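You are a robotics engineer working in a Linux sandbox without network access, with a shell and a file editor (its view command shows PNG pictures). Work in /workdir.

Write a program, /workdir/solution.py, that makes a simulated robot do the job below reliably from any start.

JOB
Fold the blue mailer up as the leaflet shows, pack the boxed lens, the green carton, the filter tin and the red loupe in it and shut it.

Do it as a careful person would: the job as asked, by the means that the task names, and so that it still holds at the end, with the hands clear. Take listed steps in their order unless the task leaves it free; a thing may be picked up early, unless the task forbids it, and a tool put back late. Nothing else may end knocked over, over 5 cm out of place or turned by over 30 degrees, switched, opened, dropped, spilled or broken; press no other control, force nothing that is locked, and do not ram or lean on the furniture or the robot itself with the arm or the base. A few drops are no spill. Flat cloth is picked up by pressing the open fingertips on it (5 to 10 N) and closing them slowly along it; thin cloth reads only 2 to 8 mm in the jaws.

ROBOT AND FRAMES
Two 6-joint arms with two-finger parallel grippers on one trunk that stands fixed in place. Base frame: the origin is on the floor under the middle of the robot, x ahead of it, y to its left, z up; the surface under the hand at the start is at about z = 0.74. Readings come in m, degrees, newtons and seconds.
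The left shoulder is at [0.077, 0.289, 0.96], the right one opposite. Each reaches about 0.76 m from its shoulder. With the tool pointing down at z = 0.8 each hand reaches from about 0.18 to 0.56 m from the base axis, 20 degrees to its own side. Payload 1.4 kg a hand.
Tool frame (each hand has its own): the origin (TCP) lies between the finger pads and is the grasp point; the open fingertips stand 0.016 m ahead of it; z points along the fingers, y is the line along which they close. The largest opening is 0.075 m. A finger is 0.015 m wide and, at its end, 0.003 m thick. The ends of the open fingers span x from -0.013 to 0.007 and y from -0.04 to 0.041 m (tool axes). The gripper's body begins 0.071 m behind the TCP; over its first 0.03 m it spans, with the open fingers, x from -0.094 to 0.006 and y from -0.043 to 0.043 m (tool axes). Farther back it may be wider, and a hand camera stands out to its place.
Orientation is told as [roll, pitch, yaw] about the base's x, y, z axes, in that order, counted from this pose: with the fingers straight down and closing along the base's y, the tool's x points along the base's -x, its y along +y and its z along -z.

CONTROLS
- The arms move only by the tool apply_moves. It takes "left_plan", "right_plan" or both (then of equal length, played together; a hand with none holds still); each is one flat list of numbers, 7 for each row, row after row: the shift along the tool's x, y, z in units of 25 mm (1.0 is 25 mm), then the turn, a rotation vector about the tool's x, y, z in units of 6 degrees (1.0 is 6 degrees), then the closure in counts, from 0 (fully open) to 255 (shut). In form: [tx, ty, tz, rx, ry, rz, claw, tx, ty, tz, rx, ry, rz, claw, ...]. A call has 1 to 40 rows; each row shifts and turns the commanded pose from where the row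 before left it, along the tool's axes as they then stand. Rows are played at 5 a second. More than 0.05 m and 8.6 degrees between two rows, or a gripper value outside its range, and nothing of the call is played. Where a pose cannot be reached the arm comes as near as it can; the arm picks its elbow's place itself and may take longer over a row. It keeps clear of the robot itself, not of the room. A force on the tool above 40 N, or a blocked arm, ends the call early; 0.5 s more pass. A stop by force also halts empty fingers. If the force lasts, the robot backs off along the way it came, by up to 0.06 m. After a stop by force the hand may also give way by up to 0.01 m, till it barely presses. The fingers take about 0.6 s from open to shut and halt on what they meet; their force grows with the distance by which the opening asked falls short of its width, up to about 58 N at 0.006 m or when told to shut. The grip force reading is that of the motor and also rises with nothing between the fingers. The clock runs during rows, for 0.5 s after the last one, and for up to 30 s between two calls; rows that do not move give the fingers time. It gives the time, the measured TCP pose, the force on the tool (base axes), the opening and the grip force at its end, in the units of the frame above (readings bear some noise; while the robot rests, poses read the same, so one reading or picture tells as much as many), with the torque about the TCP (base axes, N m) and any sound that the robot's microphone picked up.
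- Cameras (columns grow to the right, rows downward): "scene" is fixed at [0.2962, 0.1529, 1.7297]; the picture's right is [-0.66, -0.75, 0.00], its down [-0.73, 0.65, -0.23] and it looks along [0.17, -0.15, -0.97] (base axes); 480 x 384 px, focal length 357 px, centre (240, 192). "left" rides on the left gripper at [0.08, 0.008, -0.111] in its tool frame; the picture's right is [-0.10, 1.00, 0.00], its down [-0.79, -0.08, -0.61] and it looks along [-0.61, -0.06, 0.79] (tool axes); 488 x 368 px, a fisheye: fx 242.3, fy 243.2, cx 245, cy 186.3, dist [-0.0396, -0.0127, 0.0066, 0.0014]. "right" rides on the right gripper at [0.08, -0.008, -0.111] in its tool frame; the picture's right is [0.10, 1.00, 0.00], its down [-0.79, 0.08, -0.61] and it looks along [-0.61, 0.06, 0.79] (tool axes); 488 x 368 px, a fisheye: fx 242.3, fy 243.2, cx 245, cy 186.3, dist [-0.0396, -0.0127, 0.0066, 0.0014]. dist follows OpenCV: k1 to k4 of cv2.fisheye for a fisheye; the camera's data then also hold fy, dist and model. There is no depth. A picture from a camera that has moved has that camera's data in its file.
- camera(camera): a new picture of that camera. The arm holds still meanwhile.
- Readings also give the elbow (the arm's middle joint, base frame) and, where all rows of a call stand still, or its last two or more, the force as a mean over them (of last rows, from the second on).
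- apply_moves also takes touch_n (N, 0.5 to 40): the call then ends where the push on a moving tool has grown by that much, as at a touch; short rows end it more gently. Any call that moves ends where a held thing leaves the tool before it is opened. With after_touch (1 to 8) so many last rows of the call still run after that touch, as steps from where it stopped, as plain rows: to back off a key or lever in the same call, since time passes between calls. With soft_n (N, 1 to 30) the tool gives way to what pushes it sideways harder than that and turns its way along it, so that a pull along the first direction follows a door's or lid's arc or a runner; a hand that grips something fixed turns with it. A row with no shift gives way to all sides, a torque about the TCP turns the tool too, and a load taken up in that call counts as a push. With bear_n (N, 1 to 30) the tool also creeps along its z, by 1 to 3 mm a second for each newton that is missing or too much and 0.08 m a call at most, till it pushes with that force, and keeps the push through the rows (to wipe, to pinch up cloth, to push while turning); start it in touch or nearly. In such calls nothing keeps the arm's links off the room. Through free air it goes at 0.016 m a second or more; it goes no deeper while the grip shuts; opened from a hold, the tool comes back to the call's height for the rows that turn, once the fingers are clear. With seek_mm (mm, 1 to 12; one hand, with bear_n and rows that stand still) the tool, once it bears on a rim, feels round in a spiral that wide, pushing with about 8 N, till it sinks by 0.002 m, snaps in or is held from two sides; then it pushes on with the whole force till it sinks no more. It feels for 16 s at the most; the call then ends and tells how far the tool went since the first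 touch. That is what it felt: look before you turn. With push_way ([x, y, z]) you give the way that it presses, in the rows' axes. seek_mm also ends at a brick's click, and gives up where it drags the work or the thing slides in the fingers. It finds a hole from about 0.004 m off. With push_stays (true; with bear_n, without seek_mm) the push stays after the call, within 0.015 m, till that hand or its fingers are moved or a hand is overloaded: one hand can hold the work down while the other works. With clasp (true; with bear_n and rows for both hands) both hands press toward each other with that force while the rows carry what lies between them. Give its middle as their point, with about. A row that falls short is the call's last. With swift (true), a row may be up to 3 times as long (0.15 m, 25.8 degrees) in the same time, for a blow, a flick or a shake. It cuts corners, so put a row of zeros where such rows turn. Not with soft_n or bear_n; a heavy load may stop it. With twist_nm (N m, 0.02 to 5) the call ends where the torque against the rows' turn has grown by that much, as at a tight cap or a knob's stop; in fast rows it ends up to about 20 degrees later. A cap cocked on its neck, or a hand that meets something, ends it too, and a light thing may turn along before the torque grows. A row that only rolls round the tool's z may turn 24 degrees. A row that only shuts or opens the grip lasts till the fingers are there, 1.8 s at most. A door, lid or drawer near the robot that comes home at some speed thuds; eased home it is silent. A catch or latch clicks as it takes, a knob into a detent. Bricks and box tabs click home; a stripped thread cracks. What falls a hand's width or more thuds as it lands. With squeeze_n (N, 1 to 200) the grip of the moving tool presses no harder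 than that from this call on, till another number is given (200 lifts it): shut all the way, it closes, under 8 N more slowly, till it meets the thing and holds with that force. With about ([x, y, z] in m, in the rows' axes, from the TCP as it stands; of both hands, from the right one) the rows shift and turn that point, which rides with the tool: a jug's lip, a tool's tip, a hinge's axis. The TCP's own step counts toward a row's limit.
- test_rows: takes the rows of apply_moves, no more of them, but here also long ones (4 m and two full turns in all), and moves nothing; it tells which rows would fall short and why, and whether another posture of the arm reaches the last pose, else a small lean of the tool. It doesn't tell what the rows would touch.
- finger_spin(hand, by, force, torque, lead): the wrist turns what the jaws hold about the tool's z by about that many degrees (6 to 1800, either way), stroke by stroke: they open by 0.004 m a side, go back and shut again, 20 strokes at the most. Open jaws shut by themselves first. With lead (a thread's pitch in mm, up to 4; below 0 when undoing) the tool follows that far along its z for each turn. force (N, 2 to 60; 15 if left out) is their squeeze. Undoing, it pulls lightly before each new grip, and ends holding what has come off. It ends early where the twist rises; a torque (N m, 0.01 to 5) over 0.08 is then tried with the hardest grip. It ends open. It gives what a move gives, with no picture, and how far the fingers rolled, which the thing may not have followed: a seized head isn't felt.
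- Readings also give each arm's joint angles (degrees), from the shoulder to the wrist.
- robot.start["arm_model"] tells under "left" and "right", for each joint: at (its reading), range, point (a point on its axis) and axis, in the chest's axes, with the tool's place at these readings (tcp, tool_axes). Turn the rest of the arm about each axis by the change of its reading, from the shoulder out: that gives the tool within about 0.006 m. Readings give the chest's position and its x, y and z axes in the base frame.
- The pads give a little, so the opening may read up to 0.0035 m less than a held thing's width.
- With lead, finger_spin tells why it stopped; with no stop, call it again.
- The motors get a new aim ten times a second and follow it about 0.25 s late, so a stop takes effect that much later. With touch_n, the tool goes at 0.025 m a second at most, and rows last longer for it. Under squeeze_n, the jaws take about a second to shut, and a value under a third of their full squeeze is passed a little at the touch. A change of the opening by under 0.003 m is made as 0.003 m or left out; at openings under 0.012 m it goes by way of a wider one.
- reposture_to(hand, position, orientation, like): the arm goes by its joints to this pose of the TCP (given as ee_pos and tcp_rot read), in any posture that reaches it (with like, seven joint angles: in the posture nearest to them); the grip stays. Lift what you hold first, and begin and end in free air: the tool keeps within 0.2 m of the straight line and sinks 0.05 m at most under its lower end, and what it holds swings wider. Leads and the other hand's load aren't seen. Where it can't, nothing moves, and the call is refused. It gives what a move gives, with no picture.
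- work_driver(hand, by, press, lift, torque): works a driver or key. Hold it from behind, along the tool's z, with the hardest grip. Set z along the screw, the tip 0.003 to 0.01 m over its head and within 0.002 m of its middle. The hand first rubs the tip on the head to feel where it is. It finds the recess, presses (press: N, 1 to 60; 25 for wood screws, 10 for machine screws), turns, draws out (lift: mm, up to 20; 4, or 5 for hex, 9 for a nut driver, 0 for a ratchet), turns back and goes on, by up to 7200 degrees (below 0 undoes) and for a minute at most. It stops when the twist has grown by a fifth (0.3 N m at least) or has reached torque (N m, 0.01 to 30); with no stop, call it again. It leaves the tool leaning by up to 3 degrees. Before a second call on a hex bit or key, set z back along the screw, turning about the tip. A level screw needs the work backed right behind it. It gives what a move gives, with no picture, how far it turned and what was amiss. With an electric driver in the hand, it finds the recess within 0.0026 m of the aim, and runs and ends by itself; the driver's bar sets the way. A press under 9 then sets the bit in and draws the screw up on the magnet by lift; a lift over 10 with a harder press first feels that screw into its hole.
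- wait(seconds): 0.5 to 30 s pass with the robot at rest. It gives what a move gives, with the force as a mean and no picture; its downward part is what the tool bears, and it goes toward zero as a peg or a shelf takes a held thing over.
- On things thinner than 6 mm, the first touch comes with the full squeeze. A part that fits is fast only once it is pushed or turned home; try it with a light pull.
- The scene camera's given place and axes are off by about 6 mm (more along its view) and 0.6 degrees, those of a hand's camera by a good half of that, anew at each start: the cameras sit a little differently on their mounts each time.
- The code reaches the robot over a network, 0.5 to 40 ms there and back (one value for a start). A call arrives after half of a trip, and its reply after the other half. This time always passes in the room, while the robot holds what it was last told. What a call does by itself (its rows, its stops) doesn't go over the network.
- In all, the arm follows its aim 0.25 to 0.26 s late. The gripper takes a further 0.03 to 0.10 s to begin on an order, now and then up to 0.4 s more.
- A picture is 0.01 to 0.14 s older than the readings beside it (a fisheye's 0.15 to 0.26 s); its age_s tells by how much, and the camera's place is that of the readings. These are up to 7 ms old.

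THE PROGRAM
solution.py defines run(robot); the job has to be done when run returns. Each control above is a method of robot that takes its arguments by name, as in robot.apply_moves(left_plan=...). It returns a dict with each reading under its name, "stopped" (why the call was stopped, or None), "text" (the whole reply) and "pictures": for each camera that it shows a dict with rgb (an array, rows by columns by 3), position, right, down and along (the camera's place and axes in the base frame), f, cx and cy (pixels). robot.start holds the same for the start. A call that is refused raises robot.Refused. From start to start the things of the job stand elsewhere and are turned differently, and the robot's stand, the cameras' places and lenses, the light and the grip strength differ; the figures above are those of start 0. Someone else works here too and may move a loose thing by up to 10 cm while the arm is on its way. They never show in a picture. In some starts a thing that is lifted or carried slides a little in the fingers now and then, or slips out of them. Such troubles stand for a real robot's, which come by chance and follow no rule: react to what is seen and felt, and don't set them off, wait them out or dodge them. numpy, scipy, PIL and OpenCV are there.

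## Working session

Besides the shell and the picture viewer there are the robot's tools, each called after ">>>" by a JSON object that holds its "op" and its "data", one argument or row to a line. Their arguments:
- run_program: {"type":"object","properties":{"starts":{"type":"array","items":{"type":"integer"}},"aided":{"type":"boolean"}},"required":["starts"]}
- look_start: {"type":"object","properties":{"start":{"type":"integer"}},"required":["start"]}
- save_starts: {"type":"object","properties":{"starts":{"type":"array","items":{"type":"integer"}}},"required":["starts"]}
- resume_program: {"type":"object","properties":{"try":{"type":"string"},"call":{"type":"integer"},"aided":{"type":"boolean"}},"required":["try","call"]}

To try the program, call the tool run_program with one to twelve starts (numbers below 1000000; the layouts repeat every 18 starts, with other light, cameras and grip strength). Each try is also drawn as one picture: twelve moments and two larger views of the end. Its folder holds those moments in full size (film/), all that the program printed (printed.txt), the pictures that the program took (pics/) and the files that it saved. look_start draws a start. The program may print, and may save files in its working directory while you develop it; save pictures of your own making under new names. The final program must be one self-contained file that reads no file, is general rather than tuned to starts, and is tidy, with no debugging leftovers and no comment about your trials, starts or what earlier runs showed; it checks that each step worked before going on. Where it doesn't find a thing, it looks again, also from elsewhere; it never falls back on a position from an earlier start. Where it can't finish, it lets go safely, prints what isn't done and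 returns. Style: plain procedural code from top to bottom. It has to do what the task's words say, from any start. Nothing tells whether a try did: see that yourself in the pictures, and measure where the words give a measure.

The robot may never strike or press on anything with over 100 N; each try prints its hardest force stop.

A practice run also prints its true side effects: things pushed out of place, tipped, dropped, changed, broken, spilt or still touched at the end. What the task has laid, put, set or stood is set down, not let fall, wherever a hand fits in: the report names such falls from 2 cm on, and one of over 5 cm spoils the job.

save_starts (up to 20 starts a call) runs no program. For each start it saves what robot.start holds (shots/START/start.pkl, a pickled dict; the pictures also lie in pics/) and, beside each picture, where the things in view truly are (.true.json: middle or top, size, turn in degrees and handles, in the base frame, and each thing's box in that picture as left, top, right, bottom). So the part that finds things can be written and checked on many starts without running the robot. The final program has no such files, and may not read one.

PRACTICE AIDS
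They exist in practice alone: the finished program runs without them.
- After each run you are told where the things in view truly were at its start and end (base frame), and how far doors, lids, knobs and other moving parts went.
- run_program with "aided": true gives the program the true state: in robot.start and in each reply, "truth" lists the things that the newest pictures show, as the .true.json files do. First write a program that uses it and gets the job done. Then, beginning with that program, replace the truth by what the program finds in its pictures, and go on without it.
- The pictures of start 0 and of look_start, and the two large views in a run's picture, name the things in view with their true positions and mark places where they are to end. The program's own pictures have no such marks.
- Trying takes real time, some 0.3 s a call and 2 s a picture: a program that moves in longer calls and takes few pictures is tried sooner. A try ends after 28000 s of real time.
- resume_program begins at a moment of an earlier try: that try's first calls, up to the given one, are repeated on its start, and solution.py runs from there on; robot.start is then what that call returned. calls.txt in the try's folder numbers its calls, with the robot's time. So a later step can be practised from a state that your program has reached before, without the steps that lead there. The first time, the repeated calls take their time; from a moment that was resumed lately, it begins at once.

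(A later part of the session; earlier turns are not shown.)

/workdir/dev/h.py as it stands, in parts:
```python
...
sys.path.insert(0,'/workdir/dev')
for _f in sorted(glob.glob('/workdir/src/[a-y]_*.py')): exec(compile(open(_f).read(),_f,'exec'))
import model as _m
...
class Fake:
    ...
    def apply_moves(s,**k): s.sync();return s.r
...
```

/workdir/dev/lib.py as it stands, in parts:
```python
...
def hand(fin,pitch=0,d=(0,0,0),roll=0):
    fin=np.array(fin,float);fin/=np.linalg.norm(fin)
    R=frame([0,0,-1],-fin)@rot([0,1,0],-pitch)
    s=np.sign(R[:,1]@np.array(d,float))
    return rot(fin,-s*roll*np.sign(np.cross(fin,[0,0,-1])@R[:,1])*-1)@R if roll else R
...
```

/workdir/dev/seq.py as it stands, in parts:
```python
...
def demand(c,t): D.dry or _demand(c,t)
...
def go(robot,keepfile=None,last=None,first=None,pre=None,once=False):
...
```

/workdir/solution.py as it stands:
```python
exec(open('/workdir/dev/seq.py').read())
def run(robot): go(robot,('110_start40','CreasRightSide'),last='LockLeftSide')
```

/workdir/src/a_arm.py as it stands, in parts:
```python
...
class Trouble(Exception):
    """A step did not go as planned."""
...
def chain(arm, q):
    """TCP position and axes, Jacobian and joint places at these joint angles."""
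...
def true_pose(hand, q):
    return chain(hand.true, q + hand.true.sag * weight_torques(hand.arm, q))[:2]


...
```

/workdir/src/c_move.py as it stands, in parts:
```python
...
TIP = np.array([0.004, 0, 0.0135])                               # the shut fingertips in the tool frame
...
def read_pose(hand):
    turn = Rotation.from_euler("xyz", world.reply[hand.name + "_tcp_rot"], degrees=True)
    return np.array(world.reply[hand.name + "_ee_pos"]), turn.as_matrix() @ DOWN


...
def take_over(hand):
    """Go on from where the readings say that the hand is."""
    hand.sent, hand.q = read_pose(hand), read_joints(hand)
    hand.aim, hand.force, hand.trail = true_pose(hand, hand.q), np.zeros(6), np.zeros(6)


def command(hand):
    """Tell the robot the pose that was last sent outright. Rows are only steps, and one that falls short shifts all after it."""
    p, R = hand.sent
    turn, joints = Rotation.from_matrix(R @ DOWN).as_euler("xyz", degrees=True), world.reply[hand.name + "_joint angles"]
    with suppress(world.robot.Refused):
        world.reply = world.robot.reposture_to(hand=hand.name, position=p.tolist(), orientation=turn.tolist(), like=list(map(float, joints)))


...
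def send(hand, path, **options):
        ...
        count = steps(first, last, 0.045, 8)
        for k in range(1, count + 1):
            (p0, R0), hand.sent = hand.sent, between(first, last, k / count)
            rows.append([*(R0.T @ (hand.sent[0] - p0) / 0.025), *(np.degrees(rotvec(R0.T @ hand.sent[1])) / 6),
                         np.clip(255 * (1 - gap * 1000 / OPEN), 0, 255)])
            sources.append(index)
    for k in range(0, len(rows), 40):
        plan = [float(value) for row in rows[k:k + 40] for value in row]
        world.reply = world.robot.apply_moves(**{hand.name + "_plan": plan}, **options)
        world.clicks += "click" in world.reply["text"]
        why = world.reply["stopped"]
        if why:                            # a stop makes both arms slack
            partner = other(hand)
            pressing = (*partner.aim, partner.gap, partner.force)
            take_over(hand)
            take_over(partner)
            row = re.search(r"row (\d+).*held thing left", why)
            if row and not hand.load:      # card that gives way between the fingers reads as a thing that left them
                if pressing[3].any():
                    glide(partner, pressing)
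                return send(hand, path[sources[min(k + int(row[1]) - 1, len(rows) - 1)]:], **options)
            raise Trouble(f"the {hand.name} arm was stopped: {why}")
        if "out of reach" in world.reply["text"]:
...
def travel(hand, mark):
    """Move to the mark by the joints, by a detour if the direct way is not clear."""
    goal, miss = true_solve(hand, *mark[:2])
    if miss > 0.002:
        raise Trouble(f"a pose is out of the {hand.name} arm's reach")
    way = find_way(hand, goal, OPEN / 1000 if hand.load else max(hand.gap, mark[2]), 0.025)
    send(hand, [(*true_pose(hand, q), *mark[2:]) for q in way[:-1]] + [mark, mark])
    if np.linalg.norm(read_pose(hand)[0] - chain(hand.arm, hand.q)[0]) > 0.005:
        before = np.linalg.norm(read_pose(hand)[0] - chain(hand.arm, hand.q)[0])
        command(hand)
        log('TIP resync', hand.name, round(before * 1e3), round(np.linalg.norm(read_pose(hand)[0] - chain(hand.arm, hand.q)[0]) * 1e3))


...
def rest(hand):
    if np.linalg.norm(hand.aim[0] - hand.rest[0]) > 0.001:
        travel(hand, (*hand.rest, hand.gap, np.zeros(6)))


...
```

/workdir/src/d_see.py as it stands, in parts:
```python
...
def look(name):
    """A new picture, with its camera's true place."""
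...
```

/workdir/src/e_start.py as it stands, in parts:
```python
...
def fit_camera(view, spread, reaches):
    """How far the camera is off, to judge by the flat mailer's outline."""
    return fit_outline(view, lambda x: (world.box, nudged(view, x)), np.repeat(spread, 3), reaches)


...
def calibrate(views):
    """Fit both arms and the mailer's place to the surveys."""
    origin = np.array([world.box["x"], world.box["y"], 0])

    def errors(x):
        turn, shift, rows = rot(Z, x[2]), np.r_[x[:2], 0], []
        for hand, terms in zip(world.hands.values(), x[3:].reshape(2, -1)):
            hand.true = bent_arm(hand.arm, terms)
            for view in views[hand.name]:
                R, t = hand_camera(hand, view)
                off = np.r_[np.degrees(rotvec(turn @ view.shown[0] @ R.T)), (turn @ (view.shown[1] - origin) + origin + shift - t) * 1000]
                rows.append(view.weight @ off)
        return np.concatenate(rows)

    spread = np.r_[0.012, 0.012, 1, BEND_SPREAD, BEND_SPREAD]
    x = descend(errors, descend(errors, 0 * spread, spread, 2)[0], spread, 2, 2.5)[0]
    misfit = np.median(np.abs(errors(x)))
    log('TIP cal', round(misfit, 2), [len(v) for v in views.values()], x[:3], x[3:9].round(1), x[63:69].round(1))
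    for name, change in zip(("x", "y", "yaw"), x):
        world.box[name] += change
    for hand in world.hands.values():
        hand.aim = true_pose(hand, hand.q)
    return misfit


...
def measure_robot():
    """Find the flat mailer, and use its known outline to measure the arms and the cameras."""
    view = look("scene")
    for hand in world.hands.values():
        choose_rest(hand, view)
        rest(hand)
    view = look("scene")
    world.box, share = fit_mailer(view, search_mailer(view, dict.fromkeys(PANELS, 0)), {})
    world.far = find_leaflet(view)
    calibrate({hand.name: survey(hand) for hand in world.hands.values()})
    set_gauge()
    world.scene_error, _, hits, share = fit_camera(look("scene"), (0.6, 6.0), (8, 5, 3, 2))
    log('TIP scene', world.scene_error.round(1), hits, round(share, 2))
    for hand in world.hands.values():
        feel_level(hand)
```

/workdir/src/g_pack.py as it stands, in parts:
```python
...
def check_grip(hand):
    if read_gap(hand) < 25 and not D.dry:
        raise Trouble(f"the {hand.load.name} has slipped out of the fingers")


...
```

```bash
cd /workdir && cat src/f_fold.py
```

```text
# ---------------------------------------------------------------- folding

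def hold(hand, u, v, tool, push=0, load=20, z=1, aside=0):
    """Press the card down with the shut fingertips."""
    travel(hand, mark(hand, (u - aside, v, z + 30), tool))
    glide(hand, mark(hand, (u, v, z), tool), mark(hand, (u, v, z), tool, force=(-push, 0, -load)))


def let_go(hand, shift=(0, 0, 90)):
    glide(hand, shifted(hand, (0, 0, 3)))
    glide(hand, shifted(hand, shift), step=20)
    rest(hand)


def pinch(hand, pose):
    """Shut the fingers on the card."""
    glide(hand, *[pose] * 5)
    log('TIP pinch', round(read_gap(hand), 1))
    demand(0.6 < read_gap(hand) < 8, "the fingers have not caught the card")


def crack(hand, hinge, length, v=0):
    """Break the crease of a flap that lies flat: push on its edge with a pad and lift it by friction.

    The first lift is short. After it the edge stands higher on the pad, which gives the next one a better hold.
    """
    def pad(r, z, push=0, lift=0):
        return mark(hand, (hinge + r, v, z), (0, 0, 12), 57, 1, (-push, 0, lift))

    def raised(angle, push, lift):
        return pad(*polar(length - 2, angle), push, lift)

    travel(hand, pad(length + 9, 90))
    for top in (17, 34, 34, 34, 34):
        glide(hand, pad(length + 9, 15), step=20)
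        glide(hand, pad(length + 9, 0), pad(length + 5, 0, 0, -4), *(pad(length - 2, 0, push, -4) for push in (3, 5, 8, 12)),
              raised(7, 12, 0), raised(13, 12, 2), raised(21, 11, 3), step=4)
        lift = 3
        for _ in range(6):
            r, _, z = fingertip(hand, 1) - [hinge, 0, 0]
            angle, held = np.degrees(np.arctan2(z, r)), length - 14 < np.hypot(r, z) < length + 8 and r > 0.4 * length
            note(hand, f'top {top} lift {lift} angle {angle:.0f} {held}', 1)
            if angle > top or not held:
                break
            lift += 1
            glide(hand, raised(angle + 10, np.interp(angle, (18, 34), (11, 5)), lift * np.interp(angle, (18, 34), (1, 0.5))), step=4)
        glide(hand, pad(r + 3, z, 2), pad(length + 20, z + 5), step=8)
        if held and angle > 30:
            glide(hand, pad(length + 25, 80), step=20)
            return
    raise Trouble("a crease does not give way")


def on_arc(hand, hinge, v, stations):
    """Marks for shut fingertips that push a flap round. A station: radius, angle, the hand's roll, force."""
    marks = []
    for radius, angle, roll, force in stations:
        cos, sin = polar(1, angle)
        marks.append(mark(hand, (hinge + radius * cos, v, radius * sin + 1.5), (0, 15, roll), force=(-force * sin, 0, force * cos)))
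    return marks


def raise_flap(hand, hinge, length, v):
    """Get under a cracked flap and push it past the upright."""
    r = length - 12
    glide(hand, mark(hand, (hinge + length + 14, v, 30), (0, 15, 40)), step=20)
    glide(hand, *on_arc(hand, hinge, v, [(length + 14, 2, 40, 0)]))
    follow(hand, *on_arc(hand, hinge, v, [(length + 10, 2, 40, 0), (r + 3, 4, 40, 1), (r + 2, 20, 40, 3), (r, 45, 40, 4), (r, 68, 40, 5),
                                          (r, 88, 40, 5), (r, 106, 40, 5), (r, 122, 40, 6), (r, 138, 40, 6)]))


def leave_flap(hand, hinge, v, radius):
    """Let a flap that is pressed over come back slowly."""
    glide(hand, *on_arc(hand, hinge, v, [(radius, 130, 40, 3), (radius - 2, 110, 40, 0), (radius, 85, 40, 0), (radius + 10, 50, 40, 0)]))
    note(hand, 'left')


def press_wall(hand, v, *stations):
    """Press down on a wall that leans in. The force is so steep that it also keeps the mailer from sliding."""
    marks = []
    for angle, load in stations:
        u, z = polar(46, angle)
        marks.append(mark(hand, (59 + u, v, z + 1.5), (0, 5, 38), force=(-0.25 * load, 0, -load)))
    glide(hand, *marks)
    note(hand, stations[-1])


def lift_by_flap(hand, hinge, length, angle):
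    """Break the crease of a flat panel: take the flap that stands at its end and lift it."""
    def grip(z, gap, turn=0):
        r, z = rot(Z, turn)[:2, :2] @ [length - 4, z]
        return mark(hand, (hinge + r, 0, z), (0, 10, -0.7 * turn), gap)

    travel(hand, grip(100, 45))
    glide(hand, grip(24, 45), step=12)
    pinch(hand, grip(24, 0))
    glide(hand, *(grip(24, 0, turn) for turn in np.linspace(5, angle, 5)))
    note(hand, 'lifted')
    glide(hand, grip(24, 0, angle / 2.5), step=10)
    glide(hand, *[grip(24, 45, angle / 2.5)] * 3, grip(90, 45, angle / 2.5), step=12)


def start_front_wall(hand):
    """Break the front wall's crease while the mailer still lies flat and firm."""
    hold(other(hand), 0, 20, (0, 10, 45), push=4)
    crack(hand, 59, 58, 28)
    world.box["front"] = 18
    rest(hand)
    let_go(other(hand), (0, 0, 40))
    observe()


def fold_tuck(hand):
    """Fold the tuck flap right over onto the lid, so that it then stays a little past the upright."""
    hold(other(hand), -150, 0, (90, 45, 0), push=6)
    if world.box["tuck"] < 10:
        crack(hand, 232, 51)
        world.box["tuck"] = 18
    else:
        travel(hand, mark(hand, (308, 0, 80), (0, 15, 40)))
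    raise_flap(hand, 232, 51, 0)
    world.box["tuck"] = 92
    glide(hand, *on_arc(hand, 232, 0, [(35, 160, 35, 8), (35, 178, 32, 9), (35, 178, 32, 14)]))
    note(hand, 'pressed')
    leave_flap(hand, 232, 0, 35)
    let_go(hand)
    let_go(other(hand), (0, 0, 40))
    confirm("tuck", 0)


def fold_back_wall(hand):
    """Fold the back wall well over. It springs back till the lid leans out of the way."""
    hold(other(hand), 28, 0, (0, 2, 52), load=18, push=2)
    if world.box["back"] < 10:
        lift_by_flap(hand, 59, 173, 42)
        world.box["back"] = 15
        glide(hand, mark(hand, (262, 0, 110), (0, 15, 45)), step=20)
    else:
        travel(hand, mark(hand, (262, 0, 45), (0, 15, 45)))
    glide(hand, mark(hand, (262, 0, 20), (0, 15, 45)), step=20)
    glide(hand, *on_arc(hand, 59, 0, [(200, 4, 45, 0), (160, 7, 48, 0), (155, 25, 50, 1), (140, 42, 50, 1), (95, 55, 50, 2)]))
    follow(hand, *on_arc(hand, 59, 0, [(52, 70, 45, 4), (48, 90, 40, 5), (48, 106, 40, 5), (48, 120, 40, 6), (47, 132, 40, 6)]))
    leave_flap(hand, 59, 0, 46)
    world.box.update(back=71, tuck=85)
    let_go(hand, (150, 0, 0))
    let_go(other(hand), (60, 0, 60))
    confirm("back", 0, back=8)
    demand(world.box["back"] > 57, "the back wall leans too far out")


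def fold_front_wall(hand):
    hold(other(hand), 22, -40, (40, 35, -20), push=4, aside=10)
    travel(hand, mark(hand, (131, 24, 60), (0, 15, 40)))
    raise_flap(hand, 59, 58, 24)
    press_wall(hand, 24, (145, 12), (155, 20), (165, 24))
    leave_flap(hand, 59, 24, 44)
    world.box.update(front=87, fearL=-38, fearR=-38)
    let_go(hand)
    let_go(other(hand), (-10, -10, 70))
    confirm("front", 18, front=5, back=3)
    demand(world.box["front"] > 78, "the front wall leans too far out")


def work_place():
    """How far out the mailer stands while its sides are folded: the hands need room from the trunk and from the leaflet."""
    return 0.392 + 0.1 * (world.far - 0.6)


def in_place():
    box = world.box
    return abs(box["x"] - work_place()) < 0.016 and abs(box["y"]) < 0.025 and abs(wrap(box["yaw"] + 90)) < 6


def turn_mailer(hand):
    """Unless the mailer stands in the middle with its lid away from the robot, take its front wall and slide it there."""
    if in_place():
        return
    box = world.box
    first = np.array([box["x"], box["y"], wrap(box["yaw"] + 90) - 90 * hand.side])
    last = np.array([work_place(), 0, -90 * hand.side])

    def grip(z, gap, share=0):
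        frame = own_frame(hand, *(first + (last - first) * share))
        return mark(hand, (-62, -28, z), (0, 20, 0), gap, frame=frame)

    travel(hand, grip(100, 45))
    glide(hand, grip(28, 45), step=12)
    pinch(hand, grip(28, 0))
    glide(hand, *(grip(32, 0, share) for share in np.linspace(0, 1, 19)), step=8)
    follow(hand, grip(31, 0, 1), most=3)
    glide(hand, grip(28, 0, 1))
    note(hand, 'carried')
    box.update(x=last[0], y=0, yaw=-90)
    glide(hand, *[grip(28, 45, 1)] * 3, grip(100, 45, 1), step=12)
    rest(hand)
    observe(back=2)
    demand(in_place(), "the mailer has not come along")


def hold_front(hand, load=12, push=0, lift=0):
    """Take the front wall, which sets it upright, and press the mailer down by it, or lift it by so many mm."""
    def grip(v, z, gap, force=(0, 0, 0)):
        return mark(hand, (30, v, z), (90, 38, 0), gap, force=force)

    if not hand.holds:
        travel(hand, grip(-65, 95, 45))
        glide(hand, grip(-63, 25, 45), step=12)
        pinch(hand, grip(-59, 25, 0))
        world.box["front"], hand.holds = 90, "front"
    glide(hand, grip(-59, 25 + lift, 0), grip(-58, 25 + lift, 0, (-push, 0, -load)))
    note(hand, 'front')


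def leave_front(hand):
    hand.holds = None
    glide(hand, shifted(hand), *[shifted(hand, gap=35)] * 3)
    glide(hand, shifted(hand, (0, -3, 75)), step=15)
    rest(hand)


def turn_ear(hand, end, stations):
    """Lead an ear round its upright crease with the shut fingertips. A station: the ear's angle, the tool's angles."""
    marks = []
    for angle, tool in stations:
        cos, sin = polar(1, angle)
        marks.append(mark(hand, (90 + 38 * cos + 5 * sin, end * (61 - 38 * sin + 5 * cos), 18), tool))
    glide(hand, marks[0])
    follow(hand, *marks[1:], most=5)
    tool = stations[-4][1]
    glide(hand, *marks[-2:-5:-1], mark(hand, (135, end * 10, 18), tool), mark(hand, (150, -10, 90), tool), step=10)
    note(hand, 'left')


def fold_back_ear(hand):
    angle = world.box["back"]
    hold_lid(other(hand))
    travel(hand, mark(hand, (175, 128, 60), (3, 10, 50)))
    glide(hand, mark(hand, (140, 125, 18), (8, 8, 52)), step=12)
    turn_ear(hand, 1, [(-65, (10, 5, 54)), (-30, (10, 0, 56)), (0, (0, 0, 56)), (30, (-5, 5, 56)), (60, (-10, 10, 56)),
                       (90, (-20, 15, 56)), (120, (-25, 22, 56)), (150, (-30, 30, 54)), (173, (-25, 42, 52))])
    world.box["bear" + hand.letter] = 90
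    rest(hand)
    leave_lid(other(hand), angle)
    confirm("bear" + hand.letter, 0, back=2)


def fold_front_ear(hand):
    hold_front(other(hand))
    travel(hand, mark(hand, (102, -106, 80), (70, 37, -2)))
    turn_ear(hand, -1, [(-68, (70, 37, -2)), (-35, (62, 39, -1)), (0, (53, 42, 3)), (30, (45, 44, 11)), (60, (38, 42, 22)),
                        (90, (30, 35, 32)), (120, (20, 25, 40)), (150, (5, 15, 42)), (173, (0, 12, 42))])
    world.box["fear" + hand.letter] = 90
    rest(hand)
    leave_front(other(hand))
    confirm("fear" + hand.letter, -38, back=2)


def at_lid(hand, out, angle, gap, force=(0, 0, 0)):
    """A mark on the lid, with the back wall folded by this angle, or so many mm farther out along the fingers."""
    up, aside = polar(out, 68)
    v, z = polar(104 + up, angle)
    return mark(hand, (69 + aside, 59 + v, z), (90, 68, 0), gap, force=force)


def hold_lid(hand, push=0, load=12):
    """Take the lid from the side and hold the back wall upright: if it leans, its ear stands too high for the side wall."""
    angle = world.box["back"]
    travel(hand, at_lid(hand, 95, angle, 65))
    glide(hand, at_lid(hand, 0, angle, 65), step=12)
    pinch(hand, at_lid(hand, 0, angle, 0))
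    glide(hand, at_lid(hand, 0, 88, 0), at_lid(hand, 0, 88, 0, (-push, 0, -load)))
    world.box["back"] = 88
    note(hand, 'lid')


def leave_lid(hand, angle):
    """Let the back wall come back to about this angle, and let go."""
    glide(hand, at_lid(hand, 0, 88, 0), *[at_lid(hand, 0, angle, 50)] * 3)
    glide(hand, at_lid(hand, 95, angle, 50), step=12)
    world.box["back"] = angle
    rest(hand)


def at_side(hand, radius, angle, force=0, roll=42, gap=0, v=-8):
    """A mark for the inner fingertip under a side that is turned up by this angle."""
    cos, sin = polar(1, angle)
    place = (93 + radius * cos + 2 * sin, v, radius * sin + 2)
    return mark(hand, place, (0, 45 - 0.4 * roll, roll), gap, -1, (-force * sin, 0, force * cos))


def crease_side(hand):
    """Break the three creases of a side. The other hand lifts the mailer for the fingertips to get under it."""
    hold_front(other(hand))
    travel(hand, at_side(hand, 150, 20, v=-25))
    hold_front(other(hand), 0, lift=24)
    follow(hand, at_side(hand, 138, 1.5, v=-25), at_side(hand, 112, 2, v=-25), at_side(hand, 110, 8, v=-22))
    hold_front(other(hand), 20, 3)
    follow(hand, at_side(hand, 106, 16, 1, v=-18), at_side(hand, 100, 32, 2, v=-12), at_side(hand, 96, 50, 2),
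           at_side(hand, 94, 70, 2), at_side(hand, 94, 88, 2), at_side(hand, 94, 98, 3), at_side(hand, 94, 106, 4), most=6)
    glide(hand, *(at_side(hand, 94, angle) for angle in (90, 60, 30)), at_side(hand, 150, 25))
    note(hand, 'creased')
    outer = "outer" + hand.letter
    world.box.update({outer: 46, "top" + hand.letter: 9})
    rest(hand)
    leave_front(other(hand))
    confirm(outer, 0, back=2, **{outer: 6})
    demand(world.box[outer] > 30, "the side has sprung back")


def raise_side(hand):
    """Stand a creased side up with the inner fingertip, and open the hand meanwhile."""
    travel(hand, at_side(hand, 150, 15))
    glide(hand, at_side(hand, 110, 15), at_side(hand, 84, 30, 1))
    follow(hand, at_side(hand, 73, 48, 2, 42, 10), at_side(hand, 71, 66, 2, 36, 35), at_side(hand, 71, 80, 3, 30, 55), most=4)
    glide(hand, at_side(hand, 71, 88, 3, 26, 55))
    note(hand, 'raised', -1)


def roll_side(hand, *stations):
    """Lead the inner fingertip over a side while the outer finger backs its outer wall. A station: place, roll, opening, force."""
    for u, v, z, roll, gap, force in stations:
        glide(hand, mark(hand, (u, v, z), (0, 45 - 0.4 * roll, roll), gap, -1, force))
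        note(hand, (u, z), -1)


def fold_top(hand):
    """Fold the narrow top of a side first: the farther it is folded, the more readily the tabs go into their slots."""
    roll_side(hand, (92, -6, 73, 26, 55, (-8, 0, -3)), (89, -4, 73, 26, 55, (-9, 0, -5)), (83, 0, 69, 26, 52, (-6, 0, -8)),
              (78, 0, 61, 26, 45, (-3, 0, -9)), (75, -4, 65, 26, 42, (-1, 0, -2)))


def catch_side(hand):
    """Stand a side up again that has been rolled and has sprung open."""
    travel(hand, mark(hand, (125, -8, 110), (0, 28, 42), 70, -1))
    roll_side(hand, (112, -8, 80, 42, 70, (0, 0, 0)), (82, -8, 82, 36, 56, (-2, 0, 0)), (64, -10, 72, 28, 48, (-3, 0, 0)))


def lock_side(hand):
    """Pinch the wall, which brings its tabs over their slots, and press on its top with the palm till they click."""
    def palm(z, gap, load=0):
        return mark(hand, (90 - max(gap - 16, 0) / 2, 28, z), (0, 51, 0), gap, force=(0, 1, -load), at=PALM)

    def squeeze(*stations):
        glide(hand, *(palm(*station) for station in stations for _ in range(3)), step=3)
        note(hand, stations[-1], 1)

    follow(hand, palm(24, 30))
    note(hand, 'palm', 1)
    squeeze((23, 22), (23, 17), (23, 12), (23, 6))
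    for gap in (9, 9, 10, 8, 9, 11):
        squeeze((19, 18), (18, 15), (18, gap), (18, gap))
        for stations in [(12, gap, 4)], [(12, gap, 8)], [(12, gap, 14)], [(12, 14, 14), (12, gap, 14), (12, gap, 20)]:
            if not world.clicks:
                squeeze(*stations)
        glide(hand, palm(12, gap, 3))
        if world.clicks:
            squeeze((12, 14, 3), (12, 14, 16))
            break
    glide(hand, palm(12, 14, 3), *[palm(18, 20)] * 2, *[palm(22, 30)] * 2)
    glide(hand, shifted(hand, (0, -30, 16)), shifted(hand, (0, -50, 50)), shifted(hand, (20, -65, 90)), step=12)


def close_side(hand):
    """Roll a side over the ears into a double wall, and lock it."""
    outer, top, inner = (panel + hand.letter for panel in ("outer", "top", "inner"))
    if not world.troubled:
        world.clicks = 0
    if not world.clicks:
        hold_lid(other(hand), 2)
        if world.box[top] < 30:
            raise_side(hand)
            fold_top(hand)
        else:
            catch_side(hand)
        world.box.update({outer: 65, top: 52, inner: 55})
        roll_side(hand, (60, -10, 63, 25, 45, (-2, 0, -2)), (56, -12, 48, 10, 44, (-1, 0, -4)), (58, -12, 38, 0, 40, (0, 0, -5)),
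                  (62, -2, 28, 0, 36, (0, 2, -2)), (67, 12, 24, 0, 31, (0, 3, 0)))
        demand(fingertip(hand, -1)[2] < 32, "the inner wall does not go down")
        D.skip or lock_side(hand)
        rest(hand)
        leave_lid(other(hand), 87 if world.clicks else 80)
        demand(world.clicks, "the tabs have not clicked into their slots")
    world.box.update({outer: 90, top: 90, inner: 90})
    observe()


def at_wing(hand, radius, angle, z, tool, gap, finger=0, force=0, behind=0):
    """A mark on the arc of a wing, with the lid upright."""
    cos, sin = polar(1, angle)
    lean = z / np.tan(np.radians(world.box["back"]))
    place = (82 + radius * cos + behind * sin, 60 + lean - radius * sin + behind * cos, z)
    return mark(hand, place, tool, gap, finger, (-force * sin, -force * cos, 0))


def twist_wing(hand):
    """Break a wing's crease by turning the wing between the fingers."""
    def grip(radius, angle, gap):
        return at_wing(hand, radius, angle, 120 + (radius - 22) / 2, (90 - angle, 60, 0), gap)

    travel(hand, grip(85, 0, 40))
    glide(hand, grip(22, 0, 40), step=12)
    pinch(hand, grip(22, 0, 0))
    glide(hand, *(grip(22, angle, 0) for angle in range(10, 61, 10)))
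    note(hand, 'turned')
    glide(hand, grip(22, 30, 0), *[grip(22, 30, 25)] * 3, grip(75, 30, 25), step=10)
    world.box["wing" + hand.letter] = 28


def by_wing(hand, radius, angle, gap, force=0):
    """A mark for the front fingertip behind a wing."""
    return at_wing(hand, radius, angle, 106, (90, 68, 0), gap, -1, force, 3)


def wrap_wing(hand):
    """Fold a wing flat onto the lid with one finger while the other backs the lid, and keep hold of both."""
    travel(hand, by_wing(hand, 75, -5, 50))
    follow(hand, *(by_wing(hand, *station) for station in (
        (34, -5, 50), (33, 40, 55, 2), (33, 75, 58, 3), (32, 100, 58, 3), (31, 125, 46, 3))), most=4)
    glide(hand, *(by_wing(hand, *station) for station in ((29, 150, 28, 3), (27, 172, 12, 2), *[(27, 176, 0)] * 4)))
    note(hand, 'wrapped')
    demand(read_gap(hand) > 3.5, "a wing has slipped off the finger")
    glide(hand, (*hand.aim, 0, wrench(-6 * Z, hand.aim[1] @ TIP)))


def leave_wing(hand):
    glide(hand, *(by_wing(hand, *station) for station in ((27, 176, 0), (27, 150, 30), (33, 110, 58), (50, 60, 62), (90, 30, 62))))
    world.box["wing" + hand.letter] = 98
    rest(hand)


def fold_wings():
    left, right = world.hands.values()
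    hold_lid(right, load=6)
    twist_wing(left)
    wrap_wing(left)
    glide(right, at_lid(right, 0, 88, 0), *[at_lid(right, 0, 88, 40)] * 3)
    glide(right, at_lid(right, 95, 88, 40), step=12)
    twist_wing(right)
    wrap_wing(right)
    leave_wing(left)
    leave_wing(right)
    world.box["back"] = 90
    confirm("wingL", 20)
    confirm("wingR", 20)
```

```bash
cd /workdir && cat > dev/build.py <<'E'
import glob,re,sys
HEAD='''"""Fold the blue mailer, pack the four things in it and shut it.

The flat mailer's known outline first serves to measure the arms and the cameras. The things are then cleared away,
the mailer is pushed into place and folded with one hand while the other holds it, and the things are packed.
"""
'''
parts=[]
for f in sorted(glob.glob('/workdir/src/[a-y]_*.py')):
    out=[]
    for l in open(f).read().rstrip('\n').split('\n'):
        if re.match(r'\s*(note|log|seen|found|failed|set_gauge|snap)\(|\s*D\.fine|\s*if D\.dry',l) or l.endswith('#dev'): continue
        l=re.sub(r'; note\(.*\)$','',l).replace(' and not D.dry','').replace('D.skip or ','')
        out.append(l)
    parts.append('\n'.join(out))
s=HEAD+'\n\n\n'.join(parts)+'\n'
assert not re.search(r'\bD\.|TIP |\bnote\b|\bstate\(',s.replace('TIP - ','').replace('TIP + ','').replace('TIP = ','').replace('@ TIP ','')),re.findall(r'.*(?:\bD\.|\bnote\b|\bstate\().*',s)
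compile(s,'solution','exec')
open(sys.argv[1] if len(sys.argv)>1 else '/workdir/solution.py','w').write(s)
print(len(s.split('\n')),'lines')
E
python3 - <<'E'
import sys;sys.path.insert(0,'/workdir/dev');from ed import *
sub('src/c_move.py',"""        before = np.linalg.norm(read_pose(hand)[0] - chain(hand.arm, hand.q)[0])
        command(hand)
        log('TIP resync', hand.name, round(before * 1e3), round(np.linalg.norm(read_pose(hand)[0] - chain(hand.arm, hand.q)[0]) * 1e3))
""","""        command(hand)
        log('TIP resync', hand.name, round(np.linalg.norm(read_pose(hand)[0] - chain(hand.arm, hand.q)[0]) * 1e3))
""")
sub('src/e_start.py',"""    return misfit
""","")
sub('src/e_start.py',"""    world.scene_error, _, hits, share = fit_camera(look("scene"), (0.6, 6.0), (8, 5, 3, 2))
    log('TIP scene', world.scene_error.round(1), hits, round(share, 2))
""","""    world.scene_error = fit_camera(look("scene"), (0.6, 6.0), (8, 5, 3, 2))[0]
    log('TIP scene', world.scene_error.round(1))
""")
E
grep -n "misfit" src/e_start.py; python3 -m pyflakes --version; python3 dev/build.py /tmp/sol.py
```

```text
75:    misfit = np.median(np.abs(errors(x)))
76:    log('TIP cal', round(misfit, 2), [len(v) for v in views.values()], x[:3], x[3:9].round(1), x[63:69].round(1))
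1815 lines
python3.13: No module named pyflakes
```

```bash
cd /workdir && grep -h "TIP cal" runs/1[01]*/log.txt | cut -c1-60 | head -20; cat r.sh
```

```text
TIP cal 0.55 [20, 15] [-0.007  0.02   1.175] [-1.6  0.9 -0.1
TIP cal 0.46 [20, 20] [-0.008  0.009  1.639] [-2.7  0.6 -0.8
TIP cal 0.53 [19, 20] [ 0.001 -0.     0.379] [-0.2  0.3  0.2
TIP cal 0.43 [20, 20] [-0.013 -0.018 -0.953] [ 0.5  1.  -0.5
TIP cal 0.46 [19, 20] [-0.015 -0.011 -1.927] [ 2.8 -0.7  0.2
TIP cal 0.58 [20, 20] [-0.008  0.009  1.899] [-1.8  0.6  0.3
TIP cal 0.51 [20, 20] [-0.007 -0.01  -0.707] [ 1.5 -0.1 -0. 
TIP cal 0.42 [20, 20] [ 0.001 -0.02  -1.206] [ 1.1 -0.1 -0.6
TIP cal 0.49 [20, 20] [ 0.    -0.008 -0.221] [ 0.5  0.6 -0.7
TIP cal 0.57 [20, 20] [-0.005  0.008 -1.867] [ 1.7  0.5 -0.2
TIP cal 0.51 [20, 20] [0.013 0.015 1.675] [-2.8  0.5 -0.6  3
TIP cal 0.55 [20, 20] [ 0.009 -0.002  0.484] [-0.2  0.3  0. 
TIP cal 0.48 [20, 20] [ 0.003 -0.01  -2.084] [ 2.6 -0.7  0.3
TIP cal 0.56 [20, 20] [-0.012  0.004  2.061] [-1.7  0.7  0.1
#!/bin/bash
# r.sh RUN: outcome per start
for d in /workdir/runs/$1*; do echo "# ${d##*/}: $(grep -a 'keep' $d/log.txt | tail -1 | cut -c13-40) carried:$(grep -ac carried $d/log.txt) rounds:$(grep -aE ' \(18, 11\)' $d/log.txt | awk '{printf $3}')"; grep -aE "retry|FAIL" $d/log.txt | sed 's/TIP //; s/  */ /g; s/demand:[0-9]* < //g; s/send:[0-9]* < //g; s/the commanded pose is now the measured one//' | cut -c1-${2:-200}; done
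```

```bash
cd /workdir && python3 - <<'E'
import sys;sys.path.insert(0,'/workdir/dev');from ed import *
sub('src/e_start.py',"""    misfit = np.median(np.abs(errors(x)))
""","""    misfit = np.median(np.abs(errors(x)))      # this also gives the hands their fitted arms
""")
sub('src/e_start.py',"""        hand.aim = true_pose(hand, hand.q)
""","""        hand.aim = true_pose(hand, hand.q)
    demand(misfit < 1.5, "the hands' pictures do not agree")
""")
sub('src/e_start.py',"""    rest(hand)
    return views
""","""    rest(hand)
    demand(len(views) > 3, f"the {hand.name} hand's camera does not see the mailer")
    return views
""")
sub('src/c_move.py',"""        world.reply = world.robot.apply_moves(**{hand.name + "_plan": plan}, **options)
""","""        try:
            world.reply = world.robot.apply_moves(**{hand.name + "_plan": plan}, **options)
        except world.robot.Refused as refusal:
            take_over(hand)
            command(hand)
            raise Trouble(f"the {hand.name} arm refuses to move: {refusal}")
""")
E
cat > solution.py <<'E'
exec(open('/workdir/dev/seq.py').read())
def run(robot): go(robot)
E
python3 dev/build.py /tmp/sol.py
```

```text
1822 lines
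```

>>> {"op": "run_program", "data": {
  "starts": [36,39,41,45,47,48,49,50,51,52,53,43],
  "aided": true
}}

```text
start 36: the program ran to its end; ended at 1657 s after 759 calls; force stops 2, the hardest at 68 N; side effects: none; picture: runs/118_start36/film.png
truly, at the start (base frame, m): blue mailer middle [0.554, -0.024, 0.741], turned 78.0 degrees; boxed lens middle [0.384, 0.222, 0.753], turned -65.0 degrees; blue mailer inside top [0.55, -0.023, 0.743], turned 78.0 degrees; green carton middle [0.519, 0.338, 0.751], turned 26.0 degrees; filter tin middle [0.403, -0.342, 0.75], turned 164.0 degrees; red loupe middle [0.544, -0.312, 0.754], turned -17.0 degrees; blue mailer left lid wing middle [0.361, -0.09, 0.741], turned to 0.0 degrees (shut 90.0, open 0.0); blue mailer left back ear middle [0.446, -0.12, 0.741], turned to 0.0 degrees (shut 90.0, open 0.0); blue mailer tuck flap middle [0.302, 0.028, 0.741], turned to -0.0 degrees (shut 90.0, open 0.0); blue mailer lid middle [0.383, 0.011, 0.741], turned to -0.0 degrees (shut 90.0, open 0.0); blue mailer back wall middle [0.467, -0.006, 0.741], turned to -0.0 degrees (shut 90.0, open 0.0); blue mailer right lid wing middle [0.402, 0.113, 0.741], turned to 0.0 degrees (shut 90.0, open 0.0); blue mailer left wall top middle [0.523, -0.175, 0.741], turned to 0.0 degrees (shut 90.0, open 0.0); blue mailer left outer wall middle [0.529, -0.144, 0.741], turned to -0.0 degrees (shut 90.0, open 0.0); blue mailer left inner wall middle [0.516, -0.206, 0.741], turned to 0.0 degrees (shut 90.0, open 0.0); blue mailer right back ear middle [0.492, 0.107, 0.741], turned to 0.0 degrees (shut 90.0, open 0.0)
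truly, at the end (base frame, m): green carton middle [0.433, -0.018, 0.754], turned 85.0 degrees; blue mailer left wall top middle [0.408, 0.102, 0.799], turned to 92.8 degrees (shut 90.0, open 0.0); blue mailer left outer wall middle [0.408, 0.106, 0.771], turned to 89.5 degrees (shut 90.0, open 0.0); blue mailer left inner wall middle [0.408, 0.099, 0.771], turned to 86.5 degrees (shut 90.0, open 0.0); blue mailer left lid wing middle [0.407, 0.093, 0.776], turned to 93.2 degrees (shut 90.0, open 0.0); blue mailer right wall top middle [0.399, -0.078, 0.799], turned to 92.9 degrees (shut 90.0, open 0.0); blue mailer right outer wall middle [0.399, -0.081, 0.771], turned to 89.5 degrees (shut 90.0, open 0.0); blue mailer right inner wall middle [0.399, -0.074, 0.771], turned to 86.4 degrees (shut 90.0, open 0.0); blue mailer right lid wing middle [0.4, -0.068, 0.776], turned to 93.4 degrees (shut 90.0, open 0.0); blue mailer front wall middle [0.344, 0.015, 0.77], turned to 89.4 degrees (shut 90.0, open 0.0); blue mailer tuck flap middle [0.35, 0.015, 0.769], turned to 95.7 degrees (shut 90.0, open 0.0); blue mailer lid middle [0.404, 0.012, 0.797], turned to 91.2 degrees (shut 90.0, open 0.0); blue mailer back wall middle [0.462, 0.01, 0.771], turned to 91.3 degrees (shut 90.0, open 0.0)
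truly, parts that move: blue mailer left lid wing turns from 90 (shut) to 0 (open) degrees: 0 at the start, -0.2 to 172 on the way, 93.2 at the end; blue mailer left back ear turns from 90 (shut) to 0 (open) degrees: 0 at the start, -0.3 to 172 on the way, 89.5 at the end; blue mailer tuck flap turns from 90 (shut) to 0 (open) degrees: -0 at the start, -0.1 to 172 on the way, 95.7 at the end; blue mailer lid turns from 90 (shut) to 0 (open) degrees: -0 at the start, -1.4 to 91.2 on the way, 91.2 at the end; blue mailer back wall turns from 90 (shut) to 0 (open) degrees: -0 at the start, -0 to 134.2 on the way, 91.3 at the end; blue mailer right lid wing turns from 90 (shut) to 0 (open) degrees: 0 at the start, -0.4 to 172 on the way, 93.4 at the end; blue mailer left wall top turns from 90 (shut) to 0 (open) degrees: 0 at the start, -0.1 to 99.1 on the way, 92.8 at the end; blue mailer left outer wall turns from 90 (shut) to 0 (open) degrees: -0 at the start, -0 to 91.1 on the way, 89.5 at the end
Trying to lock the left side: the left arm was stopped: stopped in row 2 (left hand): the force on the tool passed its limit at 68 N (the readings are from after the stop); the commanded pose is now the measured one.
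Trying to lock the left side: the left arm was stopped: stopped in row 2 (left hand): the force on the tool passed its limit at 40 N (the readings are from after the stop); the commanded pose is now the measured one.

start 39: the program ran to its end; ended at 1670 s after 745 calls; force stops 0; side effects: none; picture: runs/118_start39/film.png
truly, at the start (base frame, m): blue mailer middle [0.401, 0.036, 0.741], turned -69.0 degrees; boxed lens middle [0.477, 0.282, 0.753], turned -69.0 degrees; blue mailer inside top [0.405, 0.037, 0.743], turned -69.0 degrees; green carton middle [0.351, 0.294, 0.751], turned 22.0 degrees; filter tin middle [0.354, -0.229, 0.75], turned 145.0 degrees; red loupe middle [0.66, -0.083, 0.754], turned -6.0 degrees; blue mailer left wall top middle [0.346, 0.181, 0.741], turned to 0.0 degrees (shut 90.0, open 0.0); blue mailer left outer wall middle [0.357, 0.15, 0.741], turned to -0.0 degrees (shut 90.0, open 0.0); blue mailer right front ear middle [0.361, -0.104, 0.741], turned to -0.0 degrees (shut 90.0, open 0.0); blue mailer left inner wall middle [0.335, 0.21, 0.741], turned to 0.0 degrees (shut 90.0, open 0.0); blue mailer left back ear middle [0.441, 0.175, 0.741], turned to 0.0 degrees (shut 90.0, open 0.0); blue mailer left front ear middle [0.279, 0.113, 0.741], turned to -0.0 degrees (shut 90.0, open 0.0); blue mailer front wall middle [0.319, 0.005, 0.741], turned to 0.0 degrees (shut 90.0, open 0.0); blue mailer right outer wall middle [0.444, -0.079, 0.741], turned to -0.0 degrees (shut 90.0, open 0.0); blue mailer right wall top middle [0.456, -0.109, 0.741], turned to 0.0 degrees (shut 90.0, open 0.0); blue mailer right inner wall middle [0.467, -0.139, 0.741], turned to 0.0 degrees (shut 90.0, open 0.0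)
truly, at the end (base frame, m): green carton middle [0.443, -0.012, 0.754], turned 91.0 degrees; red loupe middle [0.397, -0.014, 0.757], turned -58.0 degrees; blue mailer left wall top middle [0.404, 0.105, 0.799], turned to 93.2 degrees (shut 90.0, open 0.0); blue mailer left outer wall middle [0.404, 0.108, 0.771], turned to 89.5 degrees (shut 90.0, open 0.0); blue mailer left inner wall middle [0.404, 0.101, 0.771], turned to 86.1 degrees (shut 90.0, open 0.0); blue mailer left lid wing middle [0.405, 0.095, 0.776], turned to 93.8 degrees (shut 90.0, open 0.0); blue mailer right wall top middle [0.414, -0.076, 0.799], turned to 90.8 degrees (shut 90.0, open 0.0); blue mailer right outer wall middle [0.414, -0.079, 0.771], turned to 89.5 degrees (shut 90.0, open 0.0); blue mailer right inner wall middle [0.414, -0.072, 0.771], turned to 88.5 degrees (shut 90.0, open 0.0); blue mailer right lid wing middle [0.414, -0.066, 0.776], turned to 93.4 degrees (shut 90.0, open 0.0); blue mailer right back ear middle [0.446, -0.074, 0.769], turned to 89.5 degrees (shut 90.0, open 0.0); blue mailer front wall middle [0.35, 0.011, 0.77], turned to 89.4 degrees (shut 90.0, open 0.0); blue mailer lid middle [0.409, 0.015, 0.797], turned to 91.2 degrees (shut 90.0, open 0.0); blue mailer tuck flap middle [0.356, 0.012, 0.769], turned to 95.5 degrees (shut 90.0, open 0.0); blue mailer back wall middle [0.467, 0.018, 0.771], turned to 91.3 degrees (shut 90.0, open 0.0)
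truly, parts that move: blue mailer left wall top turns from 90 (shut) to 0 (open) degrees: 0 at the start, -0.2 to 99.3 on the way, 93.2 at the end; blue mailer left outer wall turns from 90 (shut) to 0 (open) degrees: -0 at the start, -1 to 90.6 on the way, 89.5 at the end; blue mailer right front ear turns from 90 (shut) to 0 (open) degrees: -0 at the start, -77.9 to 170.5 on the way, 89.5 at the end; blue mailer left inner wall turns from 90 (shut) to 0 (open) degrees: 0 at the start, -0.1 to 106.2 on the way, 86.1 at the end; blue mailer left back ear turns from 90 (shut) to 0 (open) degrees: 0 at the start, -0.1 to 172 on the way, 89.5 at the end; blue mailer left front ear turns from 90 (shut) to 0 (open) degrees: -0 at the start, -77.9 to 169.8 on the way, 89.5 at the end; blue mailer front wall turns from 90 (shut) to 0 (open) degrees: 0 at the start, 0 to 161.5 on the way, 89.4 at the end; blue mailer right outer wall turns from 90 (shut) to 0 (open) degrees: -0 at the start, -0 to 91 on the way, 89.5 at the end

start 41: the program ran to its end; ended at 1549 s after 729 calls; force stops 1, the hardest at 40 N; side effects: none; picture: runs/118_start41/film.png
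truly, at the start (base frame, m): blue mailer middle [0.414, 0.017, 0.741], turned -122.0 degrees; boxed lens middle [0.407, 0.265, 0.753], turned -54.0 degrees; blue mailer inside top [0.417, 0.015, 0.743], turned -122.0 degrees; green carton middle [0.369, 0.436, 0.751], turned -39.0 degrees; filter tin middle [0.473, -0.269, 0.75], turned -14.0 degrees; red loupe middle [0.615, -0.27, 0.754], turned 93.0 degrees; blue mailer left front ear middle [0.401, 0.162, 0.741], turned to -0.0 degrees (shut 90.0, open 0.0); blue mailer front wall middle [0.339, 0.064, 0.741], turned to 0.0 degrees (shut 90.0, open 0.0); blue mailer left outer wall middle [0.478, 0.121, 0.741], turned to -0.0 degrees (shut 90.0, open 0.0); blue mailer right front ear middle [0.279, -0.035, 0.741], turned to -0.0 degrees (shut 90.0, open 0.0); blue mailer left wall top middle [0.495, 0.149, 0.741], turned to 0.0 degrees (shut 90.0, open 0.0); blue mailer left inner wall middle [0.512, 0.176, 0.741], turned to 0.0 degrees (shut 90.0, open 0.0); blue mailer right outer wall middle [0.349, -0.087, 0.741], turned to -0.0 degrees (shut 90.0, open 0.0); blue mailer left back ear middle [0.548, 0.07, 0.741], turned to 0.0 degrees (shut 90.0, open 0.0); blue mailer back wall middle [0.489, -0.029, 0.741], turned to -0.0 degrees (shut 90.0, open 0.0); blue mailer right wall top middle [0.332, -0.114, 0.741], turned to 0.0 degrees (shut 90.0, open 0.0)
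truly, at the end (base frame, m): green carton middle [0.448, -0.02, 0.754], turned -89.0 degrees; blue mailer left wall top middle [0.411, 0.103, 0.799], turned to 92.9 degrees (shut 90.0, open 0.0); blue mailer left outer wall middle [0.411, 0.106, 0.771], turned to 89.5 degrees (shut 90.0, open 0.0); blue mailer left inner wall middle [0.411, 0.099, 0.771], turned to 86.4 degrees (shut 90.0, open 0.0); blue mailer right wall top middle [0.419, -0.077, 0.8], turned to 90.4 degrees (shut 90.0, open 0.0); blue mailer right outer wall middle [0.419, -0.081, 0.771], turned to 89.5 degrees (shut 90.0, open 0.0); blue mailer right inner wall middle [0.419, -0.073, 0.771], turned to 88.9 degrees (shut 90.0, open 0.0); blue mailer right lid wing middle [0.419, -0.069, 0.776], turned to 89.3 degrees (shut 90.0, open 0.0); blue mailer front wall middle [0.356, 0.01, 0.77], turned to 89.4 degrees (shut 90.0, open 0.0); blue mailer lid middle [0.415, 0.013, 0.797], turned to 91.2 degrees (shut 90.0, open 0.0); blue mailer tuck flap middle [0.362, 0.01, 0.769], turned to 95.8 degrees (shut 90.0, open 0.0)
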